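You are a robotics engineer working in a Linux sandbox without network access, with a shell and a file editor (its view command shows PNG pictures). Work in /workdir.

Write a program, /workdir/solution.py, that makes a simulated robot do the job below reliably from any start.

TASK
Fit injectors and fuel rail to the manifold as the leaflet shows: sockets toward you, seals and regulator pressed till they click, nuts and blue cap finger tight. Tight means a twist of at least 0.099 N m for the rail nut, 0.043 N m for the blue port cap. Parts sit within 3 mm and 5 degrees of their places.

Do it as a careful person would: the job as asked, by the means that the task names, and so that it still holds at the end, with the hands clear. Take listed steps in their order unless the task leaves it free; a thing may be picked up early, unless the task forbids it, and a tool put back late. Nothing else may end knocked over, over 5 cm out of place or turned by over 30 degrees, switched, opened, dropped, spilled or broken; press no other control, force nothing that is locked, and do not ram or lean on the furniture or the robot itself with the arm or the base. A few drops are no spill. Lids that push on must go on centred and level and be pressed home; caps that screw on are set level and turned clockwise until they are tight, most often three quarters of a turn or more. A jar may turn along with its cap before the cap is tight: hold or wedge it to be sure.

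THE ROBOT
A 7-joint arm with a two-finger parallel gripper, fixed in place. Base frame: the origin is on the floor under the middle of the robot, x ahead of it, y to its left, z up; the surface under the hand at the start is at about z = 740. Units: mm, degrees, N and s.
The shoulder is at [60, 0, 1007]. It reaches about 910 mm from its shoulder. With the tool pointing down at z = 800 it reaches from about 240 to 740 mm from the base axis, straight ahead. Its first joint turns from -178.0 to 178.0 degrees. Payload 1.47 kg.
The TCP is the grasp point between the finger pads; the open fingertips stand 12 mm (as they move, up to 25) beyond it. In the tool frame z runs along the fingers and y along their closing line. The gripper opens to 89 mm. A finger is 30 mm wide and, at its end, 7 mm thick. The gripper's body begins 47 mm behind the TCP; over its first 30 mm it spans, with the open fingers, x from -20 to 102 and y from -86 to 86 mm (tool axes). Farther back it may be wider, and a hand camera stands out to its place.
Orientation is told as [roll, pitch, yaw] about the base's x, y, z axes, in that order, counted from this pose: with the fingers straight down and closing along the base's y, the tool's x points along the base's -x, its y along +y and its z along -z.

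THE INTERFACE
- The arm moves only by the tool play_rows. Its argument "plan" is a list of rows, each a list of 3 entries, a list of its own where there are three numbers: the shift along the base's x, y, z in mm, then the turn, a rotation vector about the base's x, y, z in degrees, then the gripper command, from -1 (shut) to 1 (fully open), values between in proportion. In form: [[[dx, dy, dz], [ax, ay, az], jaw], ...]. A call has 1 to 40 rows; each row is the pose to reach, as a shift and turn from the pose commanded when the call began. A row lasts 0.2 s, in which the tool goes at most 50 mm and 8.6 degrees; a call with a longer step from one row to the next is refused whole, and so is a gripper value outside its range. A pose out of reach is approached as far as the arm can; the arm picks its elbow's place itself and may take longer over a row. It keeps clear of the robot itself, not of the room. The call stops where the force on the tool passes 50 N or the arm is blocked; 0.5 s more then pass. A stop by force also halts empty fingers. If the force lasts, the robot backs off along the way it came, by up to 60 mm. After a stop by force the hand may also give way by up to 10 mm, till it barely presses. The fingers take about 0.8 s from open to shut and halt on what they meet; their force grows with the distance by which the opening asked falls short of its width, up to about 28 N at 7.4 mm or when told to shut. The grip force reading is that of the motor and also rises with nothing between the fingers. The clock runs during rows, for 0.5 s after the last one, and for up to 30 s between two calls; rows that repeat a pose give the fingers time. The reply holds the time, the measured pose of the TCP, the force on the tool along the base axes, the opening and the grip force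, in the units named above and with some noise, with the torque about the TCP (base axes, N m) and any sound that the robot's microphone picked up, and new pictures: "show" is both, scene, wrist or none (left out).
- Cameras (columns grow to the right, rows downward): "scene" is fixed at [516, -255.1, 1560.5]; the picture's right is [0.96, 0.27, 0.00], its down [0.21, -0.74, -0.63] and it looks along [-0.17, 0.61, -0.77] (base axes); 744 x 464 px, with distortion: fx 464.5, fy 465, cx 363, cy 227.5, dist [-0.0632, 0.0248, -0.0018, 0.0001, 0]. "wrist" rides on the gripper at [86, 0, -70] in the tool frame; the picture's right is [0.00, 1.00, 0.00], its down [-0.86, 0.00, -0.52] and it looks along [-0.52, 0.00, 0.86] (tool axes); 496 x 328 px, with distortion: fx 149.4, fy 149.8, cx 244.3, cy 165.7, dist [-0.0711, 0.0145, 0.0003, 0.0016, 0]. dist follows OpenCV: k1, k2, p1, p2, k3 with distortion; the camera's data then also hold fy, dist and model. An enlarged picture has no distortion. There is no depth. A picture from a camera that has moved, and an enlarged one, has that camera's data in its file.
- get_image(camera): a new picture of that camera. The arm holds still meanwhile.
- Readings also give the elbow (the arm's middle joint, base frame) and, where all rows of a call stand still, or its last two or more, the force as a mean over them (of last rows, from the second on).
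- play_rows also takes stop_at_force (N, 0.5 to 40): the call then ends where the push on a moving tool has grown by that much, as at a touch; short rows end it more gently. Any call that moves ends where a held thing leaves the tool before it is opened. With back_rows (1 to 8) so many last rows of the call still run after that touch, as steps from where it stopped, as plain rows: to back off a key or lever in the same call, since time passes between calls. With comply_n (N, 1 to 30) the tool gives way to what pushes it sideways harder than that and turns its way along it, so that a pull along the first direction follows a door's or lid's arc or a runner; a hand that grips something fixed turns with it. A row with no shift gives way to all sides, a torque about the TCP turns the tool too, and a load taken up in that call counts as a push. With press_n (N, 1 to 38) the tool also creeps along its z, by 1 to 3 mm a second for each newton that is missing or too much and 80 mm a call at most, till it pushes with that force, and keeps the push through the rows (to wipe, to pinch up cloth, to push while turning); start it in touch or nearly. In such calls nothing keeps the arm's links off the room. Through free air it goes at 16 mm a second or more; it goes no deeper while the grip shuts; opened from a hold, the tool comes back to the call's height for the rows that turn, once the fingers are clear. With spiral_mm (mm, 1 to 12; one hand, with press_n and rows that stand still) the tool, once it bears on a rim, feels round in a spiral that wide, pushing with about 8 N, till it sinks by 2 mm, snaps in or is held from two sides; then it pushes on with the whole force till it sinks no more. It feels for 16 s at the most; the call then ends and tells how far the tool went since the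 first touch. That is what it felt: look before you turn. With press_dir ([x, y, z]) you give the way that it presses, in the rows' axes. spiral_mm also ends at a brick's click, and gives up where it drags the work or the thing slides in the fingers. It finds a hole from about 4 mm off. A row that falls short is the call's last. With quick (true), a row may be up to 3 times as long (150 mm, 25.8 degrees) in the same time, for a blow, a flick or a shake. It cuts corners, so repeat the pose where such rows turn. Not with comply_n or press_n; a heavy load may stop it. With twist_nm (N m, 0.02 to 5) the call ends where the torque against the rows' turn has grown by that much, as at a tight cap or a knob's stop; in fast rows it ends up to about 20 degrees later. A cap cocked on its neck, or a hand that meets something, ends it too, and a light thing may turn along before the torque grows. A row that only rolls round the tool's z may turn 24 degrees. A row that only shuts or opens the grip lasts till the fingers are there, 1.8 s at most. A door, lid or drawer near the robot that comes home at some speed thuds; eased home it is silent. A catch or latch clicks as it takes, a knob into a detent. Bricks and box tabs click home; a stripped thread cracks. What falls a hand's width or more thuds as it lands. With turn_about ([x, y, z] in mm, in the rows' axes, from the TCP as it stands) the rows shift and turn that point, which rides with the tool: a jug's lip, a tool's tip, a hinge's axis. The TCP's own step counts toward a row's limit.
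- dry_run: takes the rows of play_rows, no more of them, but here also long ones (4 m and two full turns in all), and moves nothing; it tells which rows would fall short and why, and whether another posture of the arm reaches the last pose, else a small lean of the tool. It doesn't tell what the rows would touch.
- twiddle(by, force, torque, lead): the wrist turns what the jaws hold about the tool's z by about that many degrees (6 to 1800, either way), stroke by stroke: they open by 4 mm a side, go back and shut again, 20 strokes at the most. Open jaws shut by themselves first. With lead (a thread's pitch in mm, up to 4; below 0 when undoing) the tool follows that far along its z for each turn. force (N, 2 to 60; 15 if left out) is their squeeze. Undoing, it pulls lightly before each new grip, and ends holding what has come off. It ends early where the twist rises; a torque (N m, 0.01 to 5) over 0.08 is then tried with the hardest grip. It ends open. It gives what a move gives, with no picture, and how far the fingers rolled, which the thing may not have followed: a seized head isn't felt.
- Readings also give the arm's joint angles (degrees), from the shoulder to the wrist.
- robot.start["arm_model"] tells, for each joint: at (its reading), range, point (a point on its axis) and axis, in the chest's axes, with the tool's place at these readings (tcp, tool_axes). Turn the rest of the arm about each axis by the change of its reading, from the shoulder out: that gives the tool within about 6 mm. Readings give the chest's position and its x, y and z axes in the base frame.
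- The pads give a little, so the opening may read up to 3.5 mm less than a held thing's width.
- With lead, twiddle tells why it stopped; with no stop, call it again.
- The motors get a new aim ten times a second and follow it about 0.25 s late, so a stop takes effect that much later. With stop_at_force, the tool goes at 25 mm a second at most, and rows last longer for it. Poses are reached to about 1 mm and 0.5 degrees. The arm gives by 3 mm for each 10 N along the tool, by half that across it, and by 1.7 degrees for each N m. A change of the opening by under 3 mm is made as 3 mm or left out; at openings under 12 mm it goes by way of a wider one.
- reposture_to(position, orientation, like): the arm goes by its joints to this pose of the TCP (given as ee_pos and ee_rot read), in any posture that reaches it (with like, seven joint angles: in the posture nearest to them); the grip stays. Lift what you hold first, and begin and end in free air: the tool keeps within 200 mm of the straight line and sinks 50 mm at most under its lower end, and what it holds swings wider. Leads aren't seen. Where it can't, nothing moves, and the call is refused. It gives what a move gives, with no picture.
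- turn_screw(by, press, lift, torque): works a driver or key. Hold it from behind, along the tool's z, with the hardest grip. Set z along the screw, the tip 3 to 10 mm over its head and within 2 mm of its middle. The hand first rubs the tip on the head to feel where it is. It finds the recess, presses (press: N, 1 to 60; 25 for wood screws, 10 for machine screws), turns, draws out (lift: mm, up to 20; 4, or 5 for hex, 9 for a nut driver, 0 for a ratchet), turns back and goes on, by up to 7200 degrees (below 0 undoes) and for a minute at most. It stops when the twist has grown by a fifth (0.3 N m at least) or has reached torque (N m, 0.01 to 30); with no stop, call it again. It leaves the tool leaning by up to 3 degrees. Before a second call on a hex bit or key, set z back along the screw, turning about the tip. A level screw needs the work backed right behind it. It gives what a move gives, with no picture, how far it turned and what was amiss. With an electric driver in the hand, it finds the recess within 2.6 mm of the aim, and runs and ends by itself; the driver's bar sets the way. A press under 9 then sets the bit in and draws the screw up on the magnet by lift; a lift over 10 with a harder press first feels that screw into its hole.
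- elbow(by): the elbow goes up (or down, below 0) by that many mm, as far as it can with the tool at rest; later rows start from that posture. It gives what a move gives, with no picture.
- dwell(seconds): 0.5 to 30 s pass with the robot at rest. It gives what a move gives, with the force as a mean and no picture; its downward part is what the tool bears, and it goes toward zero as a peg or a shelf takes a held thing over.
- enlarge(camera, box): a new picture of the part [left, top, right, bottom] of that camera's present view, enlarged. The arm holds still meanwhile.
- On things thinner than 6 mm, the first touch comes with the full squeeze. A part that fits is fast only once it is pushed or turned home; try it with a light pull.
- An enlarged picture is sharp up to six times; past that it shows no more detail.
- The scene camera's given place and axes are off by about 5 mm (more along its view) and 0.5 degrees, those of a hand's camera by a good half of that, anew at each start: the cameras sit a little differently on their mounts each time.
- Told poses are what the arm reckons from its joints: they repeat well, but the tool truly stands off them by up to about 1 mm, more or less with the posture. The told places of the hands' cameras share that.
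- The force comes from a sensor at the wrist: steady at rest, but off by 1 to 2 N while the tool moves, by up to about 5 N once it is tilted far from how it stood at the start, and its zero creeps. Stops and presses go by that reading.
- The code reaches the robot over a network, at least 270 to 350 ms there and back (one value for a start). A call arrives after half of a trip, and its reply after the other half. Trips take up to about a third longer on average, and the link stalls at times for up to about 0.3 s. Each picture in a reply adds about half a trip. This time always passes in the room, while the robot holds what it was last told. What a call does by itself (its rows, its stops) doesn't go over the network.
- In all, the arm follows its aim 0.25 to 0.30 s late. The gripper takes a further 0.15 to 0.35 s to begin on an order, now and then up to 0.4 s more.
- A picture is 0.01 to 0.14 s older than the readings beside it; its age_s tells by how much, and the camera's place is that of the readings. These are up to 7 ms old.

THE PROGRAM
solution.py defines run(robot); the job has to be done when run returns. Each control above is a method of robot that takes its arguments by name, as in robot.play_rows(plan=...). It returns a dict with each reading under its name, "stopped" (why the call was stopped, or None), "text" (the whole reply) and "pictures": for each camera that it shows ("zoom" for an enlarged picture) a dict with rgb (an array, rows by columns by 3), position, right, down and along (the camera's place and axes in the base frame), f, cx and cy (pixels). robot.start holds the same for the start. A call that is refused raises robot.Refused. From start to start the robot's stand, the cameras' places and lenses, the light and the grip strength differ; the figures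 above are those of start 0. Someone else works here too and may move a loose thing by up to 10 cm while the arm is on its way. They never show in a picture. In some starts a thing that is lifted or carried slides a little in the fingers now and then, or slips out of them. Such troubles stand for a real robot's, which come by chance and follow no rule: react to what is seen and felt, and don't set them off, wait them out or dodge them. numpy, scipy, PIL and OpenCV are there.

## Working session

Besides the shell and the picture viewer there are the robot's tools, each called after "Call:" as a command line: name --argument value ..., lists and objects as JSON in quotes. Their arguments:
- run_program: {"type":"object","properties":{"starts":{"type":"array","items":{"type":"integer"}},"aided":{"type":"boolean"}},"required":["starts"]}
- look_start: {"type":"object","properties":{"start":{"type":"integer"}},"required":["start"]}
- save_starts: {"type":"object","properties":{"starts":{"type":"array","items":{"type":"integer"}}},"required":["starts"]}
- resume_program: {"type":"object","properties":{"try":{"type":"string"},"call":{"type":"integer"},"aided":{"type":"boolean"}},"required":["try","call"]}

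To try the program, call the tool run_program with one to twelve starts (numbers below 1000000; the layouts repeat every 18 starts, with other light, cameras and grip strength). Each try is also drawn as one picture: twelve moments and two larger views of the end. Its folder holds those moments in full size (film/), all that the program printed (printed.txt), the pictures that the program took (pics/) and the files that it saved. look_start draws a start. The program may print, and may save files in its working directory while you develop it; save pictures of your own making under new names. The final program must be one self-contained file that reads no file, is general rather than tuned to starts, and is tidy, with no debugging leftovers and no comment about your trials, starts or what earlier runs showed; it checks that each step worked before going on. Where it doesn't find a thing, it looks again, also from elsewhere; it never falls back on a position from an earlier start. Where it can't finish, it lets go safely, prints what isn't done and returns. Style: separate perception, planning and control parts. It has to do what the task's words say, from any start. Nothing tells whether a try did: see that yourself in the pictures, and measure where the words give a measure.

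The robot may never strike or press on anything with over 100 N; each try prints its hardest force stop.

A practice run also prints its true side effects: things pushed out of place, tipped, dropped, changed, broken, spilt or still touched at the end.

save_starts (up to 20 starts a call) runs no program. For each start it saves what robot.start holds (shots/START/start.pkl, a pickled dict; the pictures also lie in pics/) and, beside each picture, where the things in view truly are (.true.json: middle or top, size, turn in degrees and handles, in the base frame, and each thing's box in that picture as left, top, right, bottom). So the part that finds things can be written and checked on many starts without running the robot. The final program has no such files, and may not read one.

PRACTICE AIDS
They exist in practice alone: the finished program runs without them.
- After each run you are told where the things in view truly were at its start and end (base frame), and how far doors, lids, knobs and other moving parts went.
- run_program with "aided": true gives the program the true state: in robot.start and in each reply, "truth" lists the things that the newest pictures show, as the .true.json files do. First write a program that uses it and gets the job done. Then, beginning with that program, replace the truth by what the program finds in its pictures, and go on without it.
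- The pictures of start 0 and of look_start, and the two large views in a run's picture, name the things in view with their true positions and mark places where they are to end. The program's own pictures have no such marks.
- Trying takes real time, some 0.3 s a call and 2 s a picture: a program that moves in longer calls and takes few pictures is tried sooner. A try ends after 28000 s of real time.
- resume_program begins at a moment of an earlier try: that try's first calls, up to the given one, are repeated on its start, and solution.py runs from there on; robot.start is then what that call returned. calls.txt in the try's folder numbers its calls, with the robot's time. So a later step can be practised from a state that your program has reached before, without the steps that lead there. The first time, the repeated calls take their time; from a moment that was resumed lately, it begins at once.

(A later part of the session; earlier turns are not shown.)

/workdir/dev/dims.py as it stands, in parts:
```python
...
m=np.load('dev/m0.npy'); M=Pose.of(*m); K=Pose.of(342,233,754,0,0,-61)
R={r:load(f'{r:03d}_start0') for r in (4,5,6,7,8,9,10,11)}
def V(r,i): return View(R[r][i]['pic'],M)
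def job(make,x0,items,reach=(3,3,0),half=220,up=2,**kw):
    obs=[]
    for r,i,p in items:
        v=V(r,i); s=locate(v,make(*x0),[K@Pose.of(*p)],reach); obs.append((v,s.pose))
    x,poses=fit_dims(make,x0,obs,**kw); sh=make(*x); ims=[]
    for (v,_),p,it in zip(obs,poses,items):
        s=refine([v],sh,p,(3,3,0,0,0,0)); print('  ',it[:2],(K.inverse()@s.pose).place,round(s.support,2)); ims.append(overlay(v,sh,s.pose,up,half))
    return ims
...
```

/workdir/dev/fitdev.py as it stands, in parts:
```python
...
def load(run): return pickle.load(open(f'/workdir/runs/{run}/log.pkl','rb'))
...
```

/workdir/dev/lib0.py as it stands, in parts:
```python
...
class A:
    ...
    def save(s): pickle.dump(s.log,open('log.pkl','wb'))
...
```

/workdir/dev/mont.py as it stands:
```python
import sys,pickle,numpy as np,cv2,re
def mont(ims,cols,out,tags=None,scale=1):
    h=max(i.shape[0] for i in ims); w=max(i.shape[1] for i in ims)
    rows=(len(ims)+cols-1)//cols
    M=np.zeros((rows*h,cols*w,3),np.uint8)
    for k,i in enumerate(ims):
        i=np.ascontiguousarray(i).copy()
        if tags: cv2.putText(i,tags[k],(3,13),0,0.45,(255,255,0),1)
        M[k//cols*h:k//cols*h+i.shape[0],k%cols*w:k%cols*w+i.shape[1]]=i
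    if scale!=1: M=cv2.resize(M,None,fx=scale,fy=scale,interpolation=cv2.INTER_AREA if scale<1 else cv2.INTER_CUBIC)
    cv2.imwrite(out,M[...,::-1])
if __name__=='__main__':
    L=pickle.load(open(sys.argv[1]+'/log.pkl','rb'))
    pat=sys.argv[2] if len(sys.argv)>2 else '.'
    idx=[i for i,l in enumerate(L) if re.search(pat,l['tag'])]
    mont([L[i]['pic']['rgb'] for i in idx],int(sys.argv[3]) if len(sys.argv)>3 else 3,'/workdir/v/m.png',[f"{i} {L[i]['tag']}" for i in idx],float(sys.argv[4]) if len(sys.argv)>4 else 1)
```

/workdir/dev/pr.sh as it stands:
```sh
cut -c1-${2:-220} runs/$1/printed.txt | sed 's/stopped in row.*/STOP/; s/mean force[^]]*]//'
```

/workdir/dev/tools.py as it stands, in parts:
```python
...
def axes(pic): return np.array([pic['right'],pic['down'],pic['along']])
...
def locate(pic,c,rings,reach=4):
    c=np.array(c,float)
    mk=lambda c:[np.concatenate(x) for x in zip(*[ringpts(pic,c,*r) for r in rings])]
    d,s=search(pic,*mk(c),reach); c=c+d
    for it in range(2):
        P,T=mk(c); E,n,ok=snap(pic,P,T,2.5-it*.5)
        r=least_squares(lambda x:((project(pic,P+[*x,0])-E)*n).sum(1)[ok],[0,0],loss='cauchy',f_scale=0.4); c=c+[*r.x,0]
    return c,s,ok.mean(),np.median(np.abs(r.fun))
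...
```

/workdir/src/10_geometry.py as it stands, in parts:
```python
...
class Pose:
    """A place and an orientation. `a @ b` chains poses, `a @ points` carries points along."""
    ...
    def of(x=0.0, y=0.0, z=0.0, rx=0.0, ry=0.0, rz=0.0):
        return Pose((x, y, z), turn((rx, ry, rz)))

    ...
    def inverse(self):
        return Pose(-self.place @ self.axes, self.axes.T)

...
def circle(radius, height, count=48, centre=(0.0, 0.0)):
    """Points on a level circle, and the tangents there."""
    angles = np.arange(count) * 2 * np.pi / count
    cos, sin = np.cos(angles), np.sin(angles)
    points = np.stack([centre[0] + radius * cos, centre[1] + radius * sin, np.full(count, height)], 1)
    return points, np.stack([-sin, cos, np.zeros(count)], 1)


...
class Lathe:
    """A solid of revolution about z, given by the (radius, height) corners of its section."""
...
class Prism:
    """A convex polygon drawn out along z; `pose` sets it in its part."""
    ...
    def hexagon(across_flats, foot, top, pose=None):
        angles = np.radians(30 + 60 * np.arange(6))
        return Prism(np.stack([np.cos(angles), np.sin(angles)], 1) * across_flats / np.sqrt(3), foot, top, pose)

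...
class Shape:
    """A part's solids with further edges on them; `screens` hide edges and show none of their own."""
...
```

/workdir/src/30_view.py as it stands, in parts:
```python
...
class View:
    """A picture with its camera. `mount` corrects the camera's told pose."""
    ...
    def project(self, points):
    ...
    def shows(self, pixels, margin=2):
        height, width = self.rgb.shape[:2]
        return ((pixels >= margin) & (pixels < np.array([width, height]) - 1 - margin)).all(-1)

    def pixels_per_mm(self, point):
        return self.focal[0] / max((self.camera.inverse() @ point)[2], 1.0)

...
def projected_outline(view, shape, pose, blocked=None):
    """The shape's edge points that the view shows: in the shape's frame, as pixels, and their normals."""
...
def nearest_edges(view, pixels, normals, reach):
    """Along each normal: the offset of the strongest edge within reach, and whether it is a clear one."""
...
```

Call:
resume_program --try "011_start0" --call 296 --aided true

```text
start 0: the program ran to its end; ended at 829 s after 50 calls; force stops 0; side effects: none; picture: runs/012_start0/film.png
truly, at the start (base frame, mm): yellow injector middle [233.0, 475.0, 790.0], turned -61.0 degrees; yellow injector middle [277.0, 499.0, 790.0], turned -61.0 degrees; yellow injector middle [321.0, 524.0, 790.0], turned -61.0 degrees; yellow injector middle [365.0, 548.0, 790.0], turned -61.0 degrees; rail spacer middle [553.0, 116.0, 769.0], turned -61.0 degrees; rail spacer middle [597.0, 140.0, 769.0], turned -61.0 degrees; red fuel rail middle [342.0, 233.0, 777.0], turned -61.0 degrees; black injector seal middle [267.0, 429.0, 760.0], turned -61.0 degrees; black injector seal middle [311.0, 453.0, 760.0], turned -61.0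 degrees; black injector seal middle [354.0, 477.0, 760.0], turned -61.0 degrees; black injector seal middle [398.0, 501.0, 760.0], turned -61.0 degrees; rail nut middle [467.0, 66.0, 759.0], turned -61.0 degrees; rail nut middle [511.0, 90.0, 759.0], turned -61.0 degrees; pressure regulator middle [603.0, 78.0, 780.0], turned -61.0 degrees; blue port cap middle [522.0, 38.0, 761.0], turned -61.0 degrees
truly, at the end (base frame, mm): yellow injector middle [385.0, 305.0, 842.0], turned -61.0 degrees; yellow injector middle [344.0, 379.0, 842.0], turned -61.0 degrees; yellow injector middle [426.0, 232.0, 842.0], turned -61.0 degrees; yellow injector middle [466.0, 158.0, 842.0], turned -61.0 degrees; rail spacer middle [393.0, 358.0, 875.0], turned -60.0 degrees; rail spacer middle [475.0, 210.0, 875.0], turned -62.0 degrees; red fuel rail middle [422.0, 278.0, 886.0], turned -61.0 degrees; black injector seal middle [391.0, 308.0, 818.0], turned -61.0 degrees; black injector seal middle [350.0, 382.0, 818.0], turned 119.0 degrees; black injector seal middle [431.0, 235.0, 818.0], turned 119.0 degrees; black injector seal middle [472.0, 161.0, 818.0], turned -61.0 degrees; rail nut middle [475.0, 211.0, 900.0], turned -68.0 degrees; rail nut middle [511.0, 90.0, 759.0], turned -61.0 degrees; pressure regulator middle [477.0, 153.0, 920.0], turned -61.0 degrees; blue port cap middle [346.0, 391.0, 907.0], turned -52.0 degrees; inlet manifold middle [438.0, 286.0, 830.0], turned -61.0 degrees
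ged by as much as was asked; the commanded pose now lies on the row's line, as far along as the tool got
    pressure regulator [134.93  78.41 167.  ] 0.0 0 [35.0, 35.0, 48.0]
press8 t 688.6 K [135.74  79.45 189.4 ] rot [0.0, 0.3, -151.0] F [0.1, 0.4, 6.4] T [-0.15, 0.11, 0.0] w 35.1 27.3 | mean force: [-0.2, 0.47, 5.8]
press15 t 690.5 K [135.75  79.68 189.2 ] rot [0.0, 0.3, -151.0] F [-3.0, -0.7, 13.3] T [-0.19, 0.21, 0.01] w 35.1 28.0 | mean force: [-2.84, -0.54, 13.18]
press22 t 692.4 K [135.99  80.12 188.9 ] rot [0.1, 0.7, -151.0] F [-4.9, -1.2, 21.0] T [-0.23, 0.21, -0.01] w 35.1 27.8 | mean force: [-4.82, -1.3, 19.78]
press30 t 694.2 K [136.2   80.91 184.6 ] rot [0.1, 0.8, -151.0] F [-7.4, -2.1, 26.7] T [-0.2, 0.26, -0.01] w 35.1 27.6 | mean force: [-7.19, -1.94, 25.18] / heard: snap
    pressure regulator [135.9   80.16 166.  ] 0.0 0 [35.0, 35.0, 48.0]
open t 697.6 K [136.2   80.91 184.6 ] rot [0.1, 0.7, -151.0] F [0.2, 0.9, 0.1] T [-0.17, 0.01, 0.0] w 49.6 0.0 | mean force: [0.32, 0.93, 0.11]
    red fuel rail [ -0.18  90.43 132.  ] 0.0 0 [312.0, 50.0, 46.0]
    pressure regulator [135.9   80.16 166.  ] 0.0 0 [35.0, 35.0, 48.0]
    blue port cap [257.82  62.89   7.  ] 0.0 0 [16.0, 16.0, 15.0]
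down t 717.7 K [257.96  62.13  29.7 ] rot [0.0, 0.0, -151.0] F [0.3, 0.9, 0.0] T [-0.17, 0.02, 0.0] w 29.5 0.0 | 
grip t 719.4 K [258.01  62.21  29.9 ] rot [0.0, 0.1, -151.0] F [0.3, 0.8, 0.2] T [-0.15, 0.01, 0.0] w 15.5 27.8 | mean force: [0.32, 0.98, 0.19]
lift t 721.7 K [257.72  62.72 240.3 ] rot [-0.1, 0.1, -151.0] F [0.4, 0.9, -0.2] T [-0.15, 0.04, 0.0] w 15.5 27.9 | 
down t 735.7 K [-135.63   77.92  177.8 ] rot [0.2, -0.2, -151.0] F [0.5, 0.7, -1.0] T [-0.18, 0.03, 0.0] w 15.5 27.7 | stopped in row 29: the force on the tool changed by as much as was asked; the commanded pose now lies on the row's line, as far along as the tool got
    blue port cap [-135.86   78.74  156.  ] 0.0 0 [16.0, 16.0, 15.0]
tw t 785.3 K [-135.09   78.89  175.9 ] rot [0.2, -0.8, -151.6] F [0.4, 0.8, 0.0] T [-0.14, 0.03, 0.0] w 24.4 0.0 | mean force: [0.46, 1.3, 0.07] / fingers rolled: 720.0 / strokes: 6
    blue port cap [-135.86   78.74  154.  ] 0.0 0 [16.0, 16.0, 15.0]
tw t 822.5 K [-135.57   79.26  174.6 ] rot [-0.1, -0.6, -92.5] F [0.7, 0.8, 0.1] T [-0.17, 0.07, 0.0] w 24.4 0.0 | mean force: [0.52, 0.89, 0.02] / fingers rolled: 337.0 / strokes: 5 / stopped: the twist at the wrist rose to the torque asked for
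    blue port cap [-136.25   80.1   153.  ] 9.0 0 [16.0, 16.0, 15.0]
```

```bash
cd /workdir; sh dev/pr.sh 012_start0 260 | head -12; python3 dev/mont.py runs/012_start0 . 4 0.8
```

```text
down t 685.6 K [135.72  79.01 189.5 ] rot [-0.1, 0.1, -151.0] F [0.4, 0.7, 0.6] T [-0.17, 0.03, -0.01] w 35.1 27.7 | STOP
    pressure regulator [134.93  78.41 167.  ] 0.0 0 [35.0, 35.0, 48.0]
press8 t 688.6 K [135.74  79.45 189.4 ] rot [0.0, 0.3, -151.0] F [0.1, 0.4, 6.4] T [-0.15, 0.11, 0.0] w 35.1 27.3 | 
press15 t 690.5 K [135.75  79.68 189.2 ] rot [0.0, 0.3, -151.0] F [-3.0, -0.7, 13.3] T [-0.19, 0.21, 0.01] w 35.1 28.0 | 
press22 t 692.4 K [135.99  80.12 188.9 ] rot [0.1, 0.7, -151.0] F [-4.9, -1.2, 21.0] T [-0.23, 0.21, -0.01] w 35.1 27.8 | 
press30 t 694.2 K [136.2   80.91 184.6 ] rot [0.1, 0.8, -151.0] F [-7.4, -2.1, 26.7] T [-0.2, 0.26, -0.01] w 35.1 27.6 |  / heard: snap
    pressure regulator [135.9   80.16 166.  ] 0.0 0 [35.0, 35.0, 48.0]
open t 697.6 K [136.2   80.91 184.6 ] rot [0.1, 0.7, -151.0] F [0.2, 0.9, 0.1] T [-0.17, 0.01, 0.0] w 49.6 0.0 | 
    red fuel rail [ -0.18  90.43 132.  ] 0.0 0 [312.0, 50.0, 46.0]
    pressure regulator [135.9   80.16 166.  ] 0.0 0 [35.0, 35.0, 48.0]
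    blue port cap [257.82  62.89   7.  ] 0.0 0 [16.0, 16.0, 15.0]
down t 717.7 K [257.96  62.13  29.7 ] rot [0.0, 0.0, -151.0] F [0.3, 0.9, 0.0] T [-0.17, 0.02, 0.0] w 29.5 0.0 | 
```

View /workdir/v/m.png

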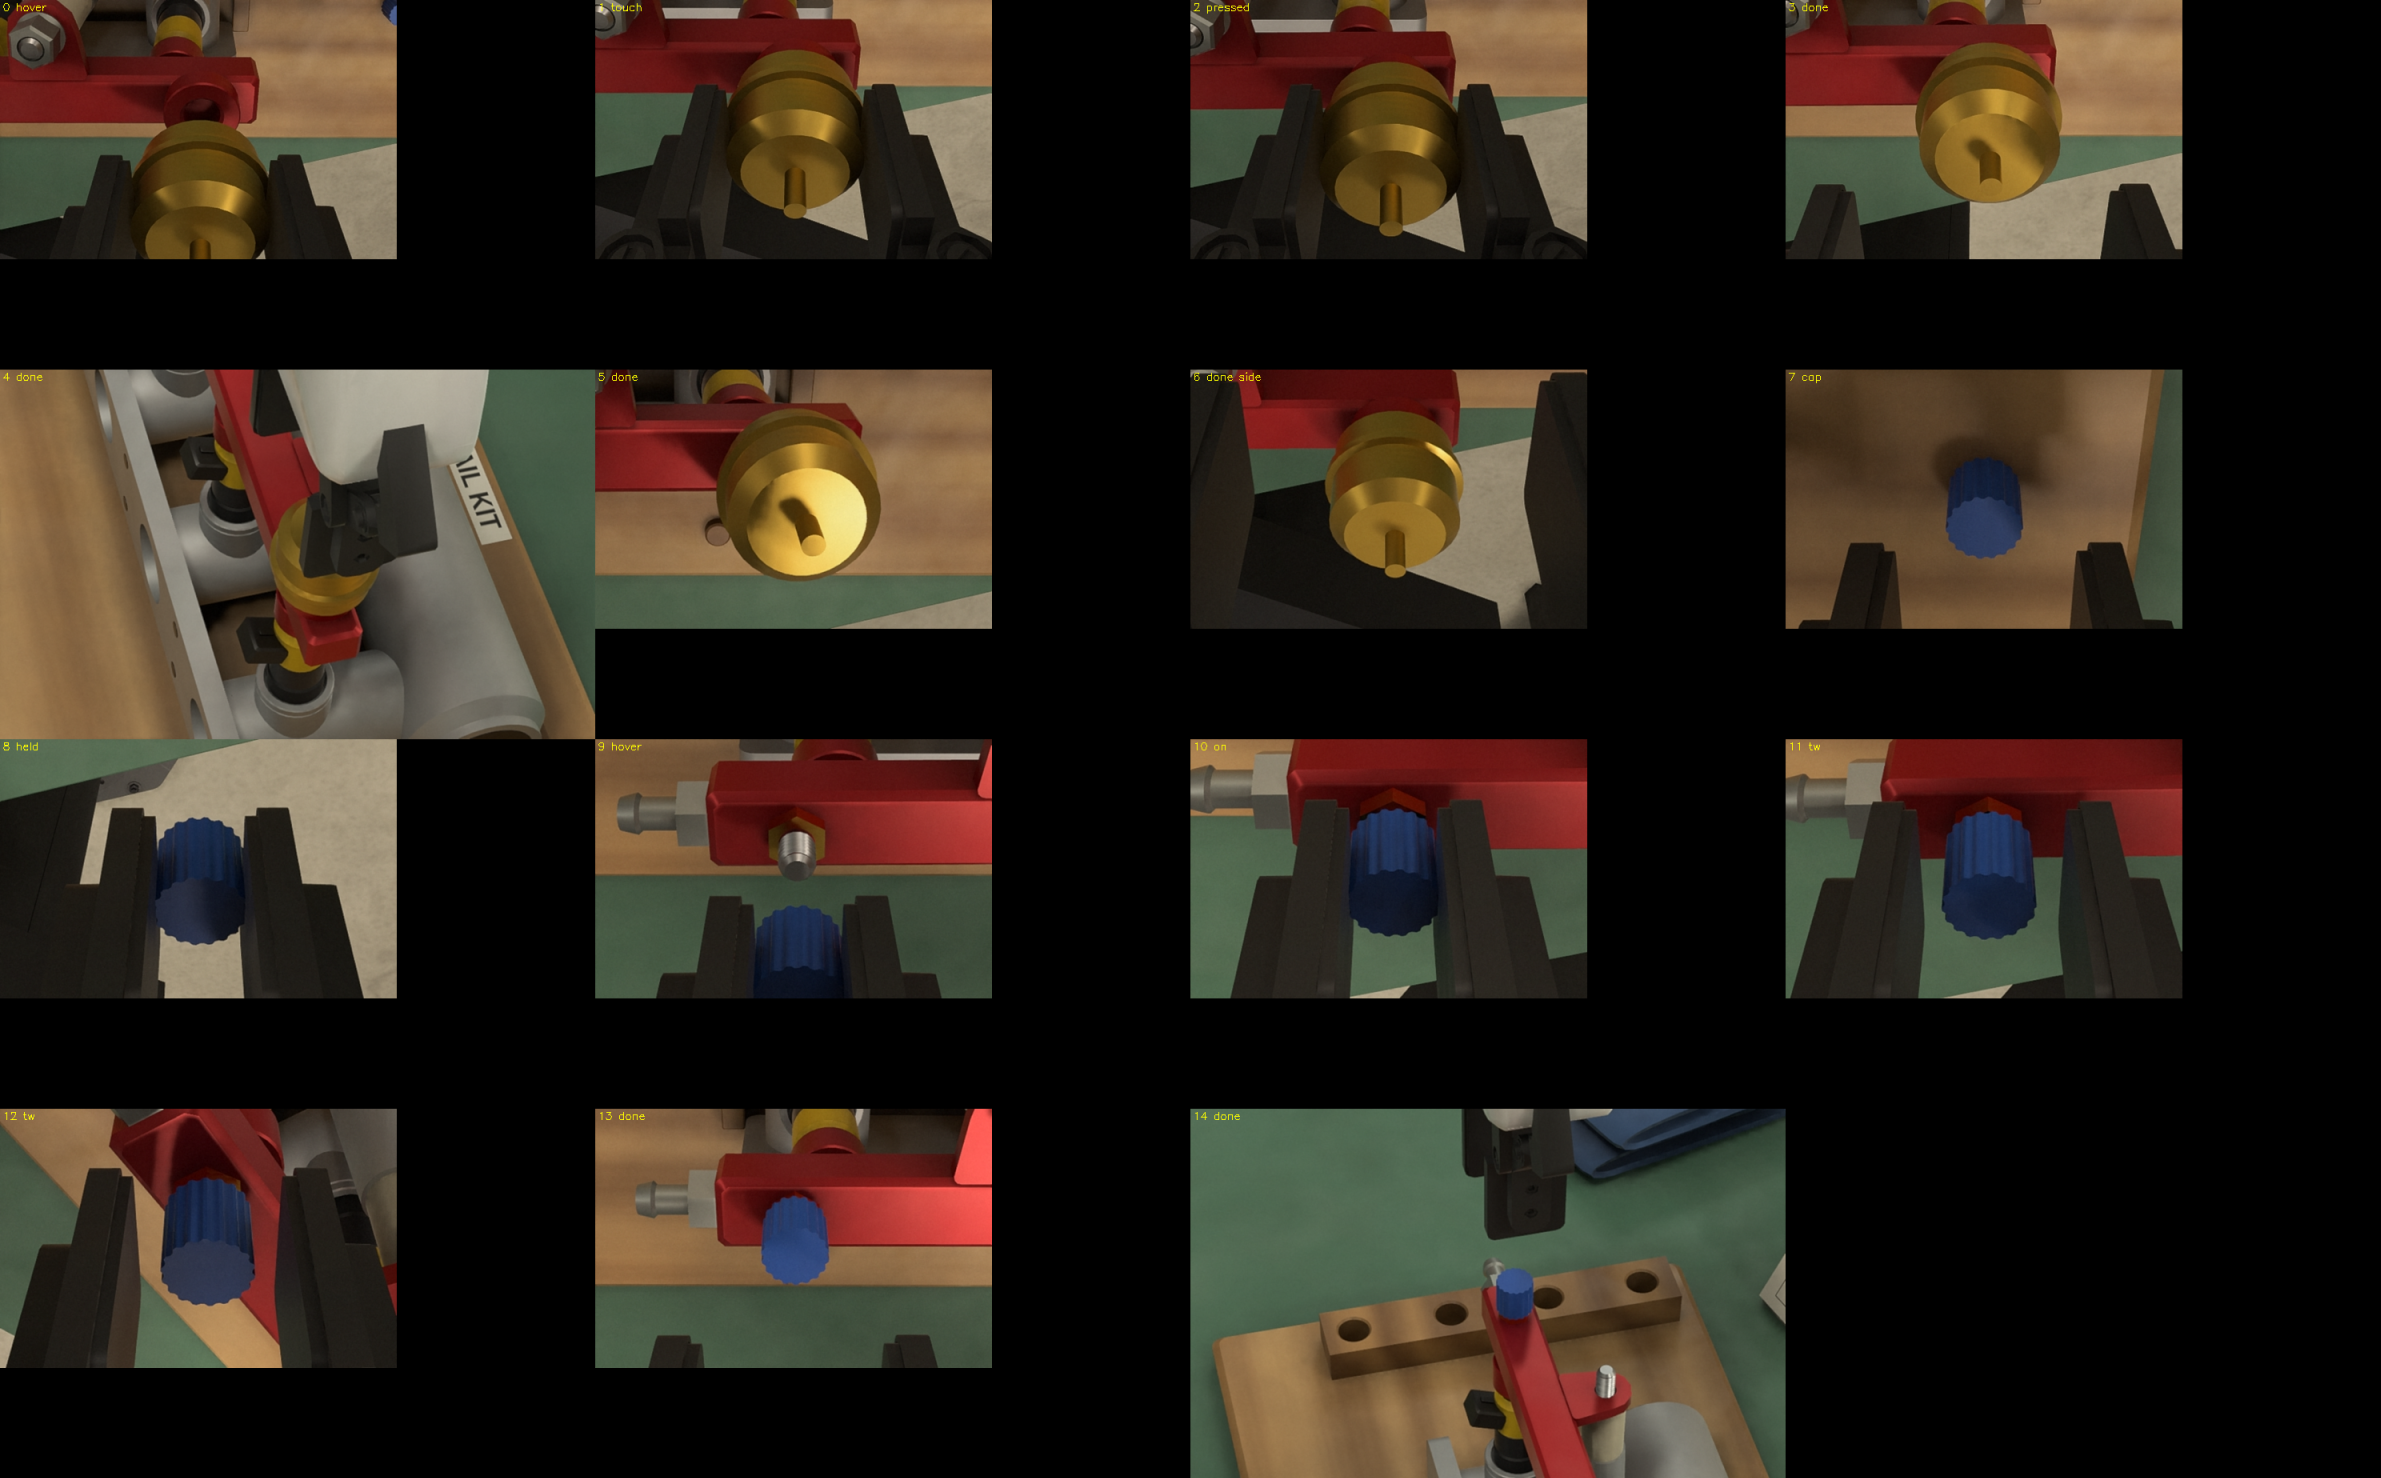

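```bash
cd /workdir
cat > an.py <<'E'
exec(open('src/10_geometry.py').read()+open('src/30_view.py').read()+open('dev/fitdev.py').read())
R={r:load(f'{r:03d}_start0') for r in (4,5,6,7,8,9,10,11,12)}
K=Pose.of(342,233,754,0,0,-61)
for r in R:
    print(r,' '.join(f"{i}:{l['tag']}" for i,l in enumerate(R[r])))
for r in (5,12):
  for l in R[r][::2]:
    p=l['pic']
    if abs(p['position'][2]-l['p'][2])<150:
        d=p['position']-l['p']-l['R']@[86,0,-70]; print(r,l['tag'],K.inverse()@l['p'],round(Pose(l['p'],K.axes.T@l['R']).heading),d,l['R'].T@d)
import cv2
ims=[cv2.resize(R[12][i]['pic']['rgb'],None,fx=2,fy=2,interpolation=cv2.INTER_CUBIC) for i in (5,6,9,13)]
mont(ims,2,'v/m.png')
E
python3 an.py
```

```text
4 0:home 1:c90 2:seat-120_90 3:stud-120_90 4:seat-40_90 5:seat40_90 6:seat120_90 7:stud120_90 8:c0 9:seat-120_0 10:stud-120_0 11:seat-40_0 12:seat40_0 13:seat120_0 14:stud120_0 15:c180 16:seat-120_180 17:stud-120_180 18:seat-40_180 19:seat40_180 20:seat120_180 21:stud120_180
5 0:nut 1:nut 2:cap 3:spacer 4:reg 5:nut 6:nut 7:cap 8:spacer 9:reg 10:socket 11:fing89 12:fing60 13:fing45 14:fing35 15:fing30 16:fing22 17:fing18 18:fing13 19:fing0 20:port 21:seal 22:inj 23:seal 24:inj 25:seal 26:inj 27:port 28:inj 29:port
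6 0:seat-42_0_0_0 1:seat-42_0_25_0 2:seat-42_0_-20_0 3:seat-42_90_0_0 4:seat-42_90_25_0 5:seat-42_90_-15_0 6:seat-42_90_0_25 7:seat-42_90_0_-25 8:seat-42_180_0_0 9:seat-42_180_25_0 10:seat126_180_0_0 11:seat126_90_0_0 12:seat126_0_0_0 13:seat-126_0_0_0 14:seat-126_90_0_0 15:seat-126_180_0_0
7 0:grip0 1:grip45 2:grip90 3:x 4:seal 5:held 6:held 7:hover 8:in 9:pushed 10:done
8 0:done 1:inj 2:held 3:held 4:hover 5:hover 6:in 7:done 8:done
9 0:seal 1:hover 2:done 3:seal 4:hover 5:done 6:seal 7:hover 8:done 9:inj 10:hover 11:done 12:inj 13:hover 14:done 15:inj 16:hover 17:done 18:spacer 19:hover 20:done 21:spacer 22:hover 23:done
10 0:rail 1:socket 2:railgrip 3:held 4:held 5:held 6:hover 7:hover 8:in 9:done 10:done 11:socket 12:nut 13:held 14:hover 15:on
11 0:tw 1:tw 2:tw 3:tw 4:done 5:reg 6:reg 7:held 8:held 9:hover 10:hover
12 0:hover 1:touch 2:pressed 3:done 4:done 5:done 6:done side 7:cap 8:held 9:hover 10:on 11:tw 12:tw 13:done 14:done
5 nut [206.86  59.24  70.4 ] 0 [-0.24  0.05 -0.35] [-0.16  0.19  0.35]
5 cap [206.86  59.24  70.4 ] 0 [-0.14  0.15 -0.25] [-0.2   0.05  0.25]
5 reg [206.86  59.24  70.4 ] 0 [-0.14  0.15 -0.25] [-0.2   0.05  0.25]
5 nut [240.38   0.3   90.2 ] 90 [-0.51  0.22 -0.3 ] [-0.34 -0.44  0.3 ]
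5 spacer [240.38   0.3   90.2 ] 90 [-0.41  0.32 -0.3 ] [-0.21 -0.48  0.3 ]
5 socket [240.38   0.3   90.2 ] 90 [-0.51  0.32 -0.3 ] [-0.29 -0.53  0.3 ]
5 fing60 [229.2   -5.85  44.7 ] 0 [-0.41 -0.11  0.2 ] [-0.1   0.41 -0.2 ]
5 fing35 [230.14  -5.8   44.9 ] 0 [-0.44 -0.   -0.05] [-0.21  0.38  0.05]
5 fing22 [229.58  -5.38  45.1 ] 0 [-0.54 -0.3  -0.15] [0.   0.61 0.15]
5 fing13 [230.13  -5.    44.7 ] 0 [-0.54 -0.   -0.45] [-0.26  0.47  0.45]
5 port [-135.22  -12.51   99.2 ] 180 [-0.62  0.6   0.  ] [ 0.82 -0.25 -0.  ]
5 inj [-135.22  -12.51   99.2 ] 180 [-0.52  0.6   0.1 ] [ 0.77 -0.17 -0.1 ]
5 inj [-265.39   29.46  130.7 ] 180 [-0.65 -0.52 -0.3 ] [-0.14 -0.82  0.3 ]
5 inj [-263.97   29.13  130.2 ] 90 [-0.47  0.23 -0.45] [-0.3  -0.43  0.45]
5 inj [-179.87  -13.03  119.5 ] 0 [-0.29  0.02 -0.1 ] [-0.16  0.25  0.1 ]
12 hover [135.16  78.4  211.9 ] 90 [-0.67  0.17 -0.35] [-0.5  -0.47  0.35]
12 pressed [136.2   80.91 184.6 ] 90 [-0.5   0.18 -0.39] [-0.35 -0.4   0.39]
12 done side [134.83 140.1  229.1 ] 90 [-0.96  0.03 -0.2 ] [-0.83 -0.49  0.2 ]
12 held [257.72  62.72 240.3 ] 90 [-0.37  0.37 -0.75] [-0.14 -0.5   0.75]
12 on [-135.63   77.92  177.8 ] 90 [-0.31  0.17 -0.2 ] [-0.19 -0.3   0.2 ]
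12 tw [-135.57   79.26  174.6 ] 148 [-0.71  0.46 -0.3 ] [ 0.43 -0.72  0.29]
```

View /workdir/v/m.png

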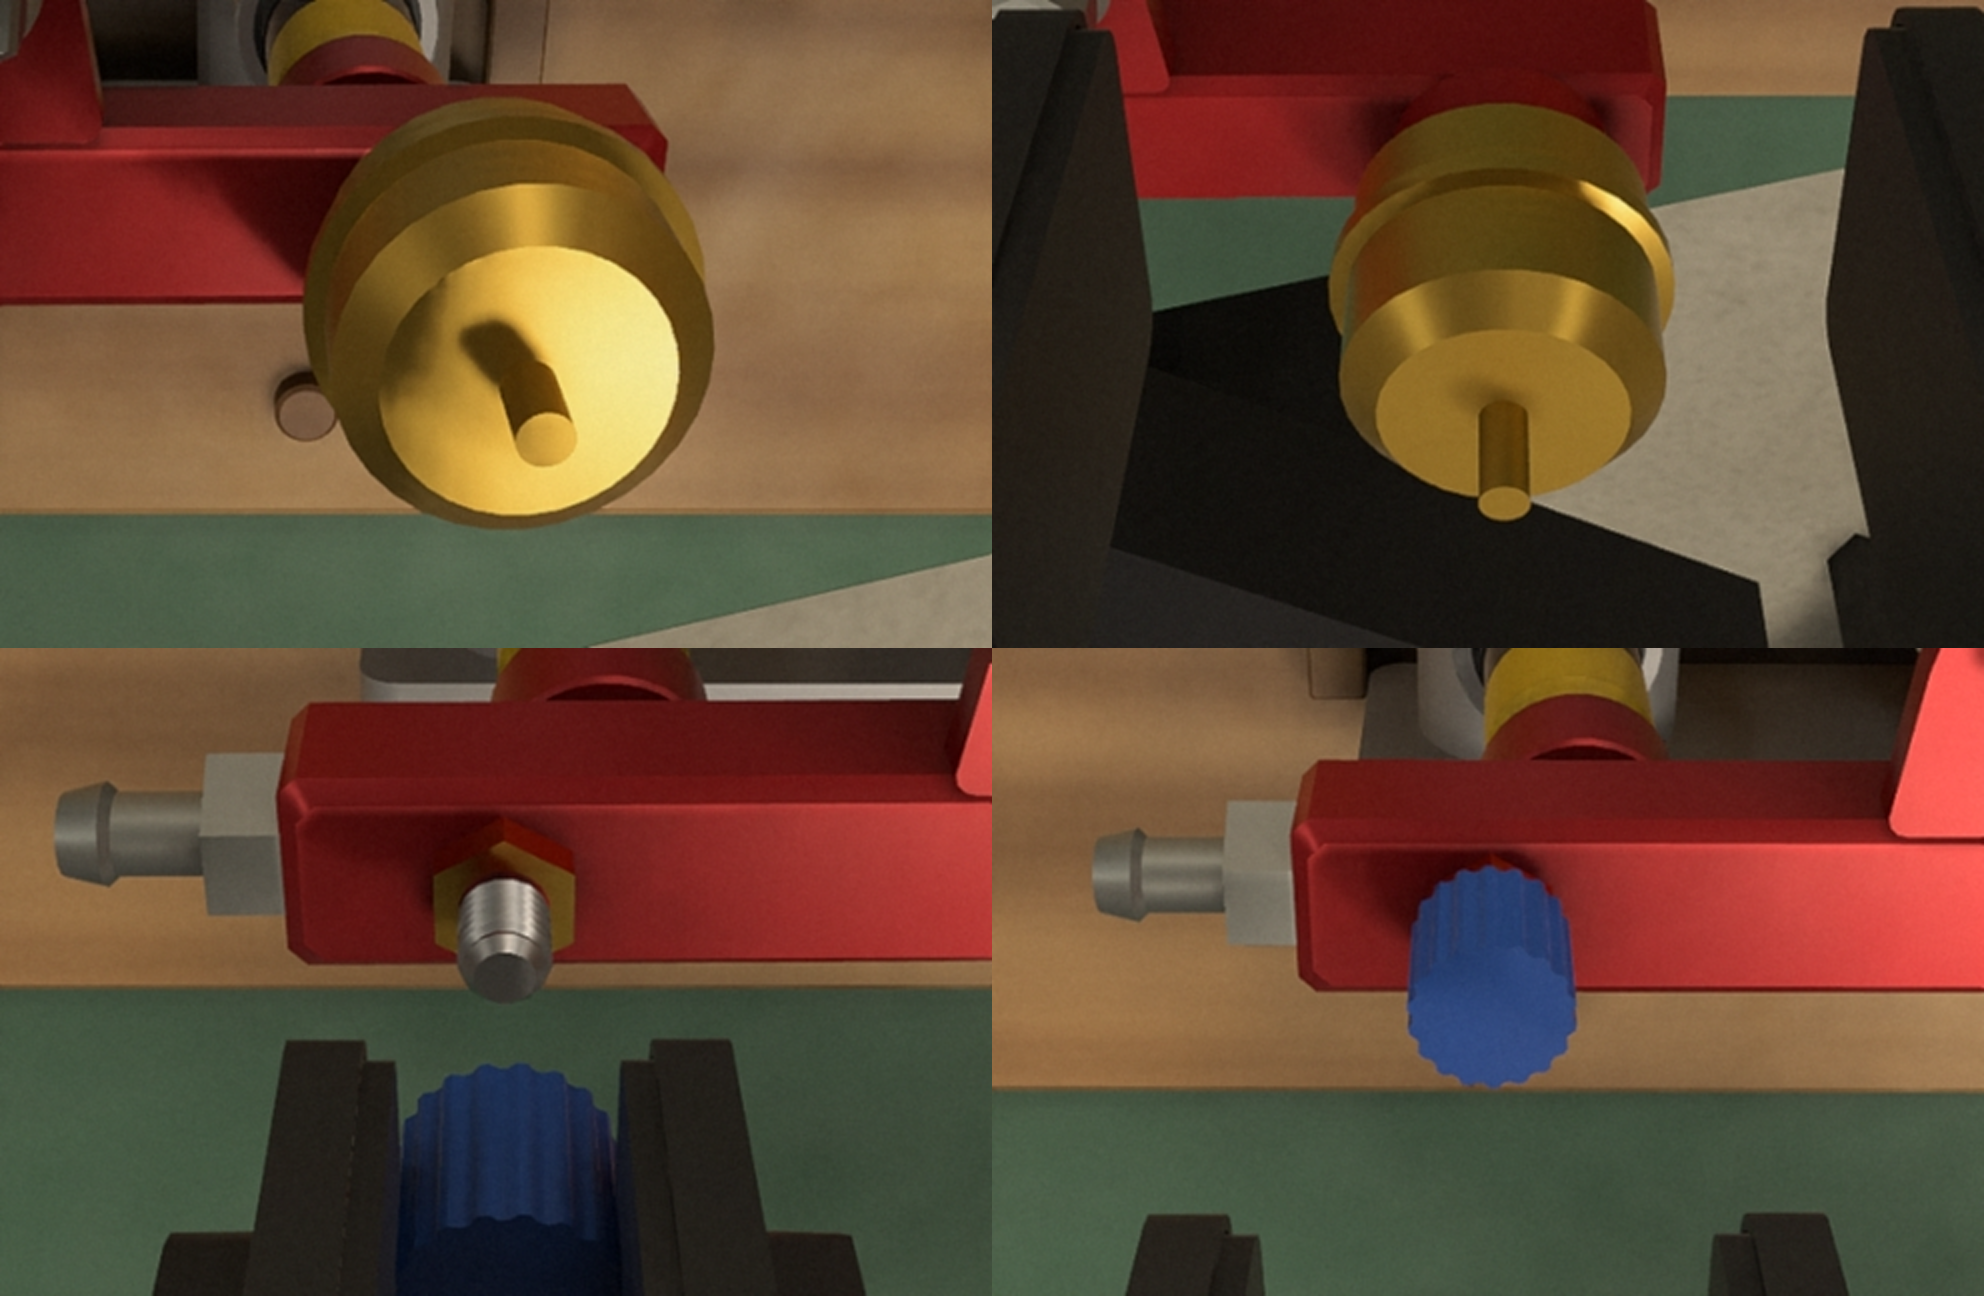

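```bash
cd /workdir && sed -i 's/(4,5,6,7,8,9,10,11)/(4,5,6,7,8,9,10,11,12)/' dev/dims.py && cat > an.py <<'E'
__name__='x'
exec(open('dev/dims.py').read())
ims=[]
def reg(r0,z0,r1,z1,z2,r2,z3,r3,z4,r4):
    return Shape(Lathe((0,z0),(r0,z0),(r0,z1-2.5),(r1,z1-2),(r1,z1),(r2,z2),(r2,z3),(r3,z4),(r4,z4+.001),(r4,48),(0,48)))
ims+=job(reg,[16,10,17.5,20,21.5,15.5,33.5,11.5,38.5,2.2],[(11,5,(262,152.5,2)),(5,4,(262,152.5,2)),(12,3,(135.9,79.5,142)),(12,5,(135.9,79.5,142)),(12,6,(135.9,79.5,142))],iters=8,half=250)
def cap(r,zt): return Shape(Lathe((0,0),(r,0),(r,zt),(0,zt)))
ims+=job(cap,[7.8,15],[(12,7,(257.7,62.5,0)),(5,2,(257.7,62.5,0)),(5,7,(257.7,62.5,0)),(12,13,(-136,79.5,145.5)),(12,11,(-136,79,146.5))],half=250)
mont(ims,5,'v/m.png',scale=.8)
E
python3 an.py
```

```text
dims [17.09, 8.96, 19.18, 21.2, 21.55, 17.05, 33.25, 13.2, 37.86, 2.52] res 0.54 1000
   (11, 5) [261.86 150.98   2.  ] 0.72
   (5, 4) [261.67 153.7    2.  ] 0.67
   (12, 3) [136.42  77.56 142.  ] 0.65
   (12, 5) [136.75  77.88 142.  ] 0.7
   (12, 6) [136.46  75.74 142.  ] 0.69
dims [7.93, 14.91] res 0.35 370
   (12, 7) [257.78  60.75   0.  ] 0.69
   (5, 2) [257.42  61.47   0.  ] 0.64
   (5, 7) [257.94  61.84   0.  ] 0.45
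   (12, 13) [-135.5    77.97  145.5 ] 0.64
   (12, 11) [-135.2    76.54  146.5 ] 0.58
```

View /workdir/v/m.png

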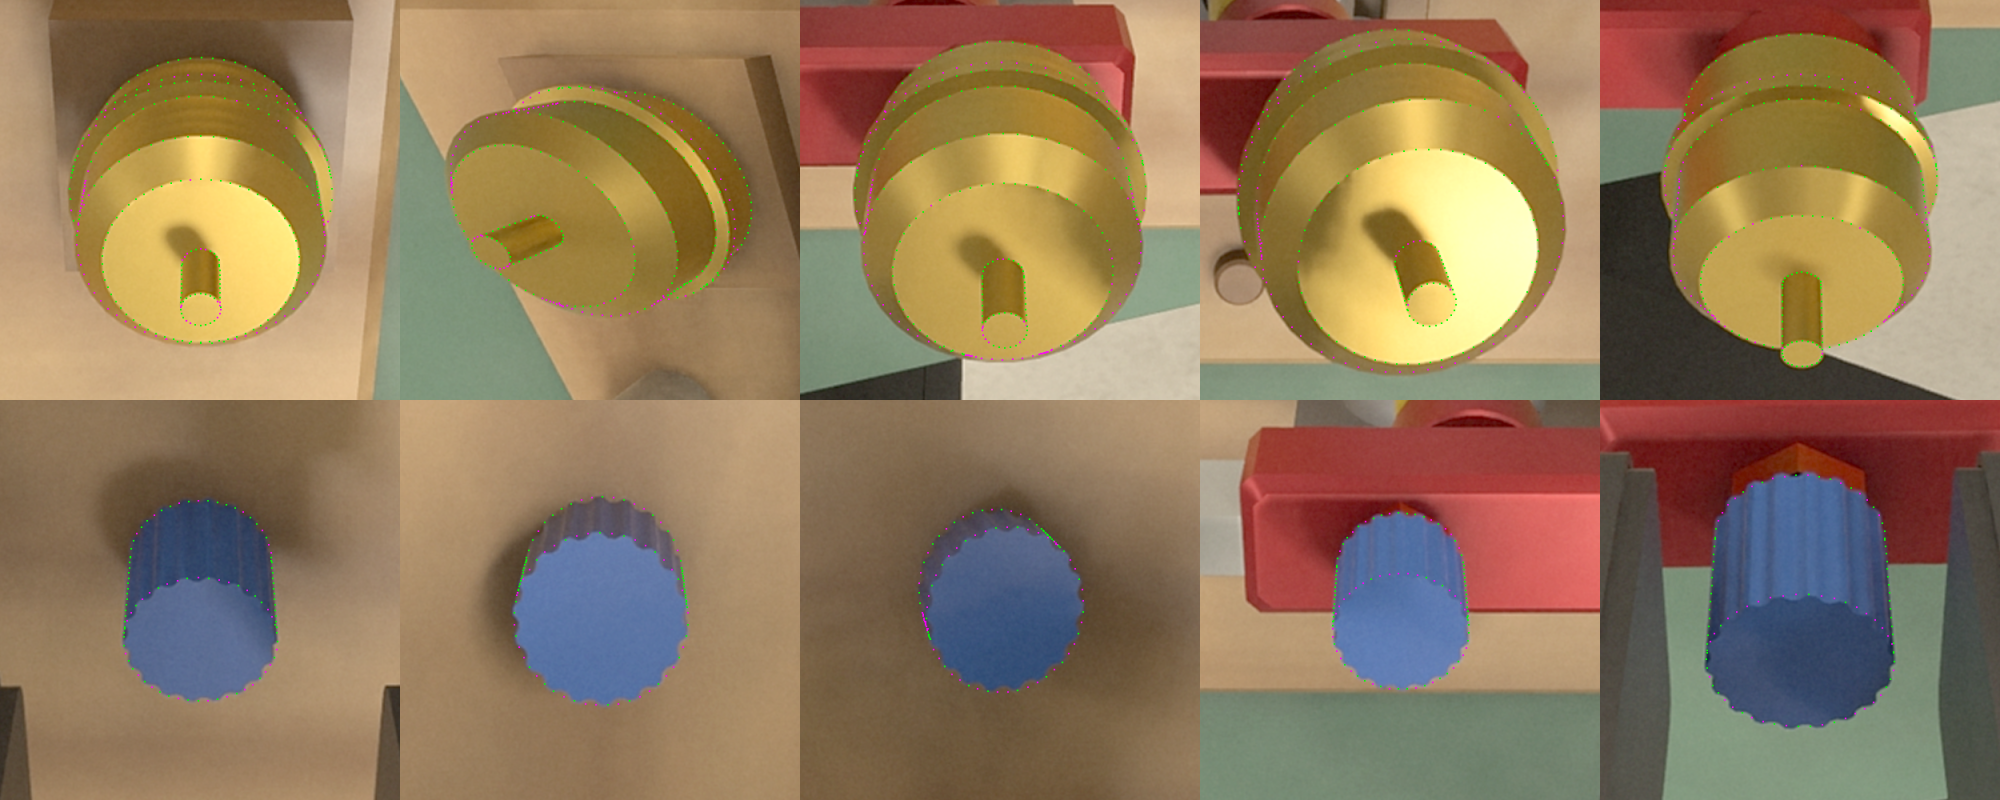

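```bash
cd /workdir && python3 -c "
import numpy as np; print(np.load('dev/m0.npy'))"; grep -n "mount\|def " dev/tools.py | head -30
cat > an.py <<'E'
__name__='x'
exec(open('dev/dims.py').read())
SEAT=Shape(edges=[circle(14.65,0,64),circle(12.15,0,64)])
def matches(view,shape,pose,reach=2.):
    pts,px,n=projected_outline(view,shape,pose); i=view.shows(px,4); pts,px,n=pts[i],px[i],n[i]
    o,c=nearest_edges(view,px,n,reach); return pts[c],(px+o[:,None]*n)[c],n[c]
def calib(items,keys):
    obs=[]
    for r,i,k in items:
        v=View(R[r][i]['pic']); s=locate(v,SEAT,[K@Pose.of(keys[k],77.4,62)],(5,5,0)); obs.append((v,k,matches(v,SEAT,s.pose)))
    def res(x,split=False):
        m=Pose.of(*x[:6]); out=[]
        for v,k,(p,e,n) in obs:
            v.camera=v.told@m; P=K@Pose.of(*(x[6+3*k:9+3*k]+[keys[k],77.4,62]))
            out.append(((v.project(P@p)-e)*n).sum(1)/v.pixels_per_mm(P.place))
        return out if split else np.concatenate(out+[x[:6]/[3,3,3,.5,.5,.5]*.3])
    x=least_squares(res,np.zeros(6+3*len(keys)),loss='soft_l1',f_scale=.3).x
    print(x[:6],x[6:].reshape(-1,3).tolist() and x[6:].reshape(-1,3).round(2).tolist(),np.array([np.sqrt(np.mean(r**2)) for r in res(x,True)])); return x
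x=calib([(6,i,0) for i in range(10)],[-42])
np.save('dev/m1.npy',x[:6])
calib([(6,i,0) for i in (0,3,8,4,5)],[-42])
calib([(6,i,0) for i in (0,3,8,1,9,4)],[-42])
calib([(6,i,0) for i in (0,3,8,6,7)],[-42])
calib([(6,i,0) for i in range(10)]+[(6,i,1) for i in (10,11,12)]+[(6,i,2) for i in (13,14,15)],[-42,126,-126])
for i in range(16): print(R[6][i]['tag'],K.inverse()@R[6][i]['p'],K.inverse()@R[6][i]['pic']['position'])
E
python3 an.py
```

```text
[ 0.29605488 -1.00424079 -0.40060553  0.07739907  0.00412172  0.04316267]
7:    def __init__(s,x,y,yaw): s.o=np.array([x,y,754.]); s.R=rz(yaw)
8:    def K(s,P): return s.o+np.asarray(P,float)@s.R.T
9:    def toK(s,P): return (np.asarray(P,float)-s.o)@s.R
10:def ray(pic,u,v):
12:def tri(rays):
16:def rect(pic,kit,o,ex,ey,half,res=0.1,grid=5):
33:def load(run): return pickle.load(open(f'/workdir/runs/{run}/log.pkl','rb'))
34:def axes(pic): return np.array([pic['right'],pic['down'],pic['along']])
35:def corr(pic,m):
42:def grads(pic,s=0.8):
48:def ringpts(pic,c,r,z,kind='all',n=72):
54:def edge_at(pic,uv,n):
59:def normals(pic,P,T):
61:def search(pic,P,T,reach=4,step=0.2):
67:def snap(pic,P,T,reach=2.5,thr=1.5):
72:def locate(pic,c,rings,reach=4):
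80:def draw(pic,c,rings,up=2,half=None):
[-0.66  0.33  1.89  0.56  0.17  0.35] [[0.12, 0.11, 0.02]] [0.11 0.19 0.21 0.19 0.2  0.09 0.26 0.26 0.12 0.09]
[-0.45 -0.17  1.98  0.46  0.26 -0.2 ] [[0.11, 0.09, -0.26]] [0.13 0.19 0.12 0.13 0.12]
[-0.43  0.03  2.14  0.5   0.22 -0.02] [[0.13, 0.14, -0.31]] [0.15 0.15 0.1  0.16 0.11 0.19]
[-0.68 -0.07  1.76  0.42  0.13  0.54] [[0.11, 0.13, 0.21]] [0.13 0.16 0.11 0.29 0.2 ]
[-0.76  0.42  1.89  0.58  0.17  0.43] [[0.11, 0.11, 0.02], [-0.3, -0.3, 0.12], [0.53, 0.33, -0.1]] [0.11 0.2  0.19 0.19 0.19 0.09 0.27 0.26 0.13 0.09 0.13 0.16 0.11 0.09 0.12 0.1 ]
seat-42_0_0_0 [-66.36  77.26 210.4 ] [ 19.37  76.61 280.2 ]
seat-42_0_25_0 [-127.94   77.55  186.7 ] [-79.54  76.79 286.1 ]
seat-42_0_-20_0 [-13.97  77.72 210.6 ] [ 90.42  76.91 247.  ]
seat-42_90_0_0 [-41.84  53.03 211.2 ] [-42.43 139.   280.4 ]
seat-42_90_25_0 [-41.74  -8.88 186.5 ] [-41.74  39.38 286.1 ]
seat-42_90_-15_0 [-42.05  92.25 212.2 ] [-42.17 192.48 257.6 ]
seat-42_90_0_25 [ 21.35  52.54 197.5 ] [ 50.38 138.32 260.4 ]
seat-42_90_0_-25 [-105.21   52.15  196.9 ] [-135.27  137.98  259.4 ]
seat-42_180_0_0 [-16.84  77.71 211.1 ] [-103.22   76.77  281.  ]
seat-42_180_25_0 [ 44.15  78.2  186.6 ] [ -4.68  77.37 286.5 ]
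seat126_180_0_0 [151.14  77.32 211.4 ] [ 64.72  76.74 281.3 ]
seat126_90_0_0 [125.85  52.12 211.4 ] [125.42 137.77 281.2 ]
seat126_0_0_0 [101.45  77.2  211.1 ] [186.84  76.97 280.9 ]
seat-126_0_0_0 [-150.39   77.07  211.3 ] [-64.16  76.5  280.7 ]
seat-126_90_0_0 [-125.31   52.19  210.7 ] [-125.08  137.59  280.6 ]
seat-126_180_0_0 [-100.8    78.05  211.1 ] [-186.75   77.9   281.1 ]
```

```bash
cd /workdir && sed -i 's/m0.npy/m1.npy/' dev/dims.py && cat > an.py <<'E'
__name__='x'
exec(open('dev/dims.py').read())
ims=[]
def reg(r0,z0,r1,z1,z2,r2,z3,r3,z4,r4):
    return Shape(Lathe((0,z0),(r0,z0),(r0,z1-2.5),(r1,z1-2),(r1,z1),(r2,z2),(r2,z3),(r3,z4),(r4,z4+.001),(r4,z4+10),(0,z4+10)))
job(reg,[17.09, 10.96, 19.18, 23.2, 23.55, 17.05, 35.25, 13.2, 39.86, 2.52],[(11,5,(262,152.5,2)),(5,4,(262,152.5,2)),(12,3,(135.9,79.5,142)),(12,5,(135.9,79.5,142)),(12,6,(135.9,79.5,142))],iters=4,half=250)
def cap(r,zt): return Shape(Lathe((0,0),(r,0),(r,zt),(0,zt)))
job(cap,[7.8,15],[(12,7,(257.7,62.5,0)),(5,2,(257.7,62.5,0)),(5,7,(257.7,62.5,0)),(12,13,(-136,79.5,145.5)),(12,11,(-136,79,146.5))],half=250)
def seal(ro,rc,zc,ri,rh,zh): return Shape(Lathe((rh,0),(ro-1,0),(ro,1),(ro,zc),(rc,12),(ri,12),(rh,zh),(rh,0.001),plain=(0,0.001)))
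ims+=job(seal,[11,10,11,8.3,7,10.7],[(7,4,(-207.3,28.7,0)),(9,0,(-207.3,78.7,0)),(5,21,(-207.3,28.7,0)),(5,23,(-207.3,28.7,0))],half=200)
def spacer(ro,rc,zc,ri,rh,zh): return Shape(Lathe((rh,0),(ro,0),(ro,zc),(rc,30),(ri,30),(rh,zh),(rh,0.001),plain=(0.001,)))
ims+=job(spacer,[9,8.4,29.4,5.5,4.5,29],[(9,18,(205,127.7,0)),(9,21,(205,177.7,0)),(5,3,(205,127.7,0)),(9,20,(-84,104,106))],half=200)
def nut(af,rf,zf,rh): return Shape(Prism.hexagon(af,zf,11),Lathe((0,0),(rf,0),(rf,zf),(0,zf)),edges=[circle(rh,11,32)])
ims+=job(nut,[13,7.5,2,4.2],[(10,12,(206.6,27.5,0)),(5,0,(206.6,27.5,0)),(5,5,(206.6,27.5,0)),(11,4,(83.5,104,141,0,0,-7))],half=200)
def stud(r,rt,zc): return Shape(Lathe((0,-15),(r,-15),(r,zc),(rt,0),(0,0),plain=(-15,)))
ims+=job(stud,[4,2.8,-1.5],[(4,7,(84,104,153.5)),(4,14,(84,104,153.5)),(4,21,(84,104,153.5)),(10,14,(84,104,153.5))],half=200)
mont(ims,4,'v/m.png',scale=1)
E
python3 an.py
```

```text
dims [16.92, 11.28, 18.84, 23.16, 23.65, 16.83, 35.07, 12.87, 39.11, 2.47] res 0.23 1477
   (11, 5) [261.34 151.92   2.  ] 0.84
   (5, 4) [261.46 151.24   2.  ] 0.79
   (12, 3) [135.74  78.49 142.  ] 0.82
   (12, 5) [135.76  78.09 142.  ] 0.84
   (12, 6) [135.59  79.01 142.  ] 0.87
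dims [7.8, 14.87] res 0.33 373
   (12, 7) [257.22  60.88   0.  ] 0.67
   (5, 2) [256.69  61.79   0.  ] 0.63
   (5, 7) [257.54  60.99   0.  ] 0.54
   (12, 13) [-135.95   78.01  145.5 ] 0.68
   (12, 11) [-135.94   76.99  146.5 ] 0.59
dims [11.01, 10.13, 10.98, 8.61, 7.13, 10.54] res 0.23 902
   (7, 4) [-207.88   28.36    0.  ] 0.78
   (9, 0) [-207.71   78.3     0.  ] 0.77
   (5, 21) [-206.37   28.44    0.  ] 0.9
   (5, 23) [-206.66   28.04    0.  ] 0.68
dims [9.03, 8.53, 29.37, 5.62, 4.42, 28.71] res 0.23 843
   (9, 18) [204.5 126.1   0. ] 0.86
   (9, 21) [204.88 176.07   0.  ] 0.87
   (5, 3) [204.02 127.34   0.  ] 0.86
   (9, 20) [-83.94 102.95 106.  ] 0.6
dims [13.0, 7.91, 1.45, 4.1] res 0.39 555
   (10, 12) [206.04  26.08   0.  ] 0.57
   (5, 0) [205.23  27.     0.  ] 0.52
   (5, 5) [206.22  26.19   0.  ] 0.57
   (11, 4) [ 83.84 103.07 141.  ] 0.56
dims [3.96, 2.58, -2.61] res 0.18 215
   (4, 7) [ 83.4  102.73 153.5 ] 0.79
   (4, 14) [ 83.76 103.72 153.5 ] 0.62
   (4, 21) [ 84.73 103.3  153.5 ] 0.77
   (10, 14) [ 83.44 103.   153.5 ] 0.59
```

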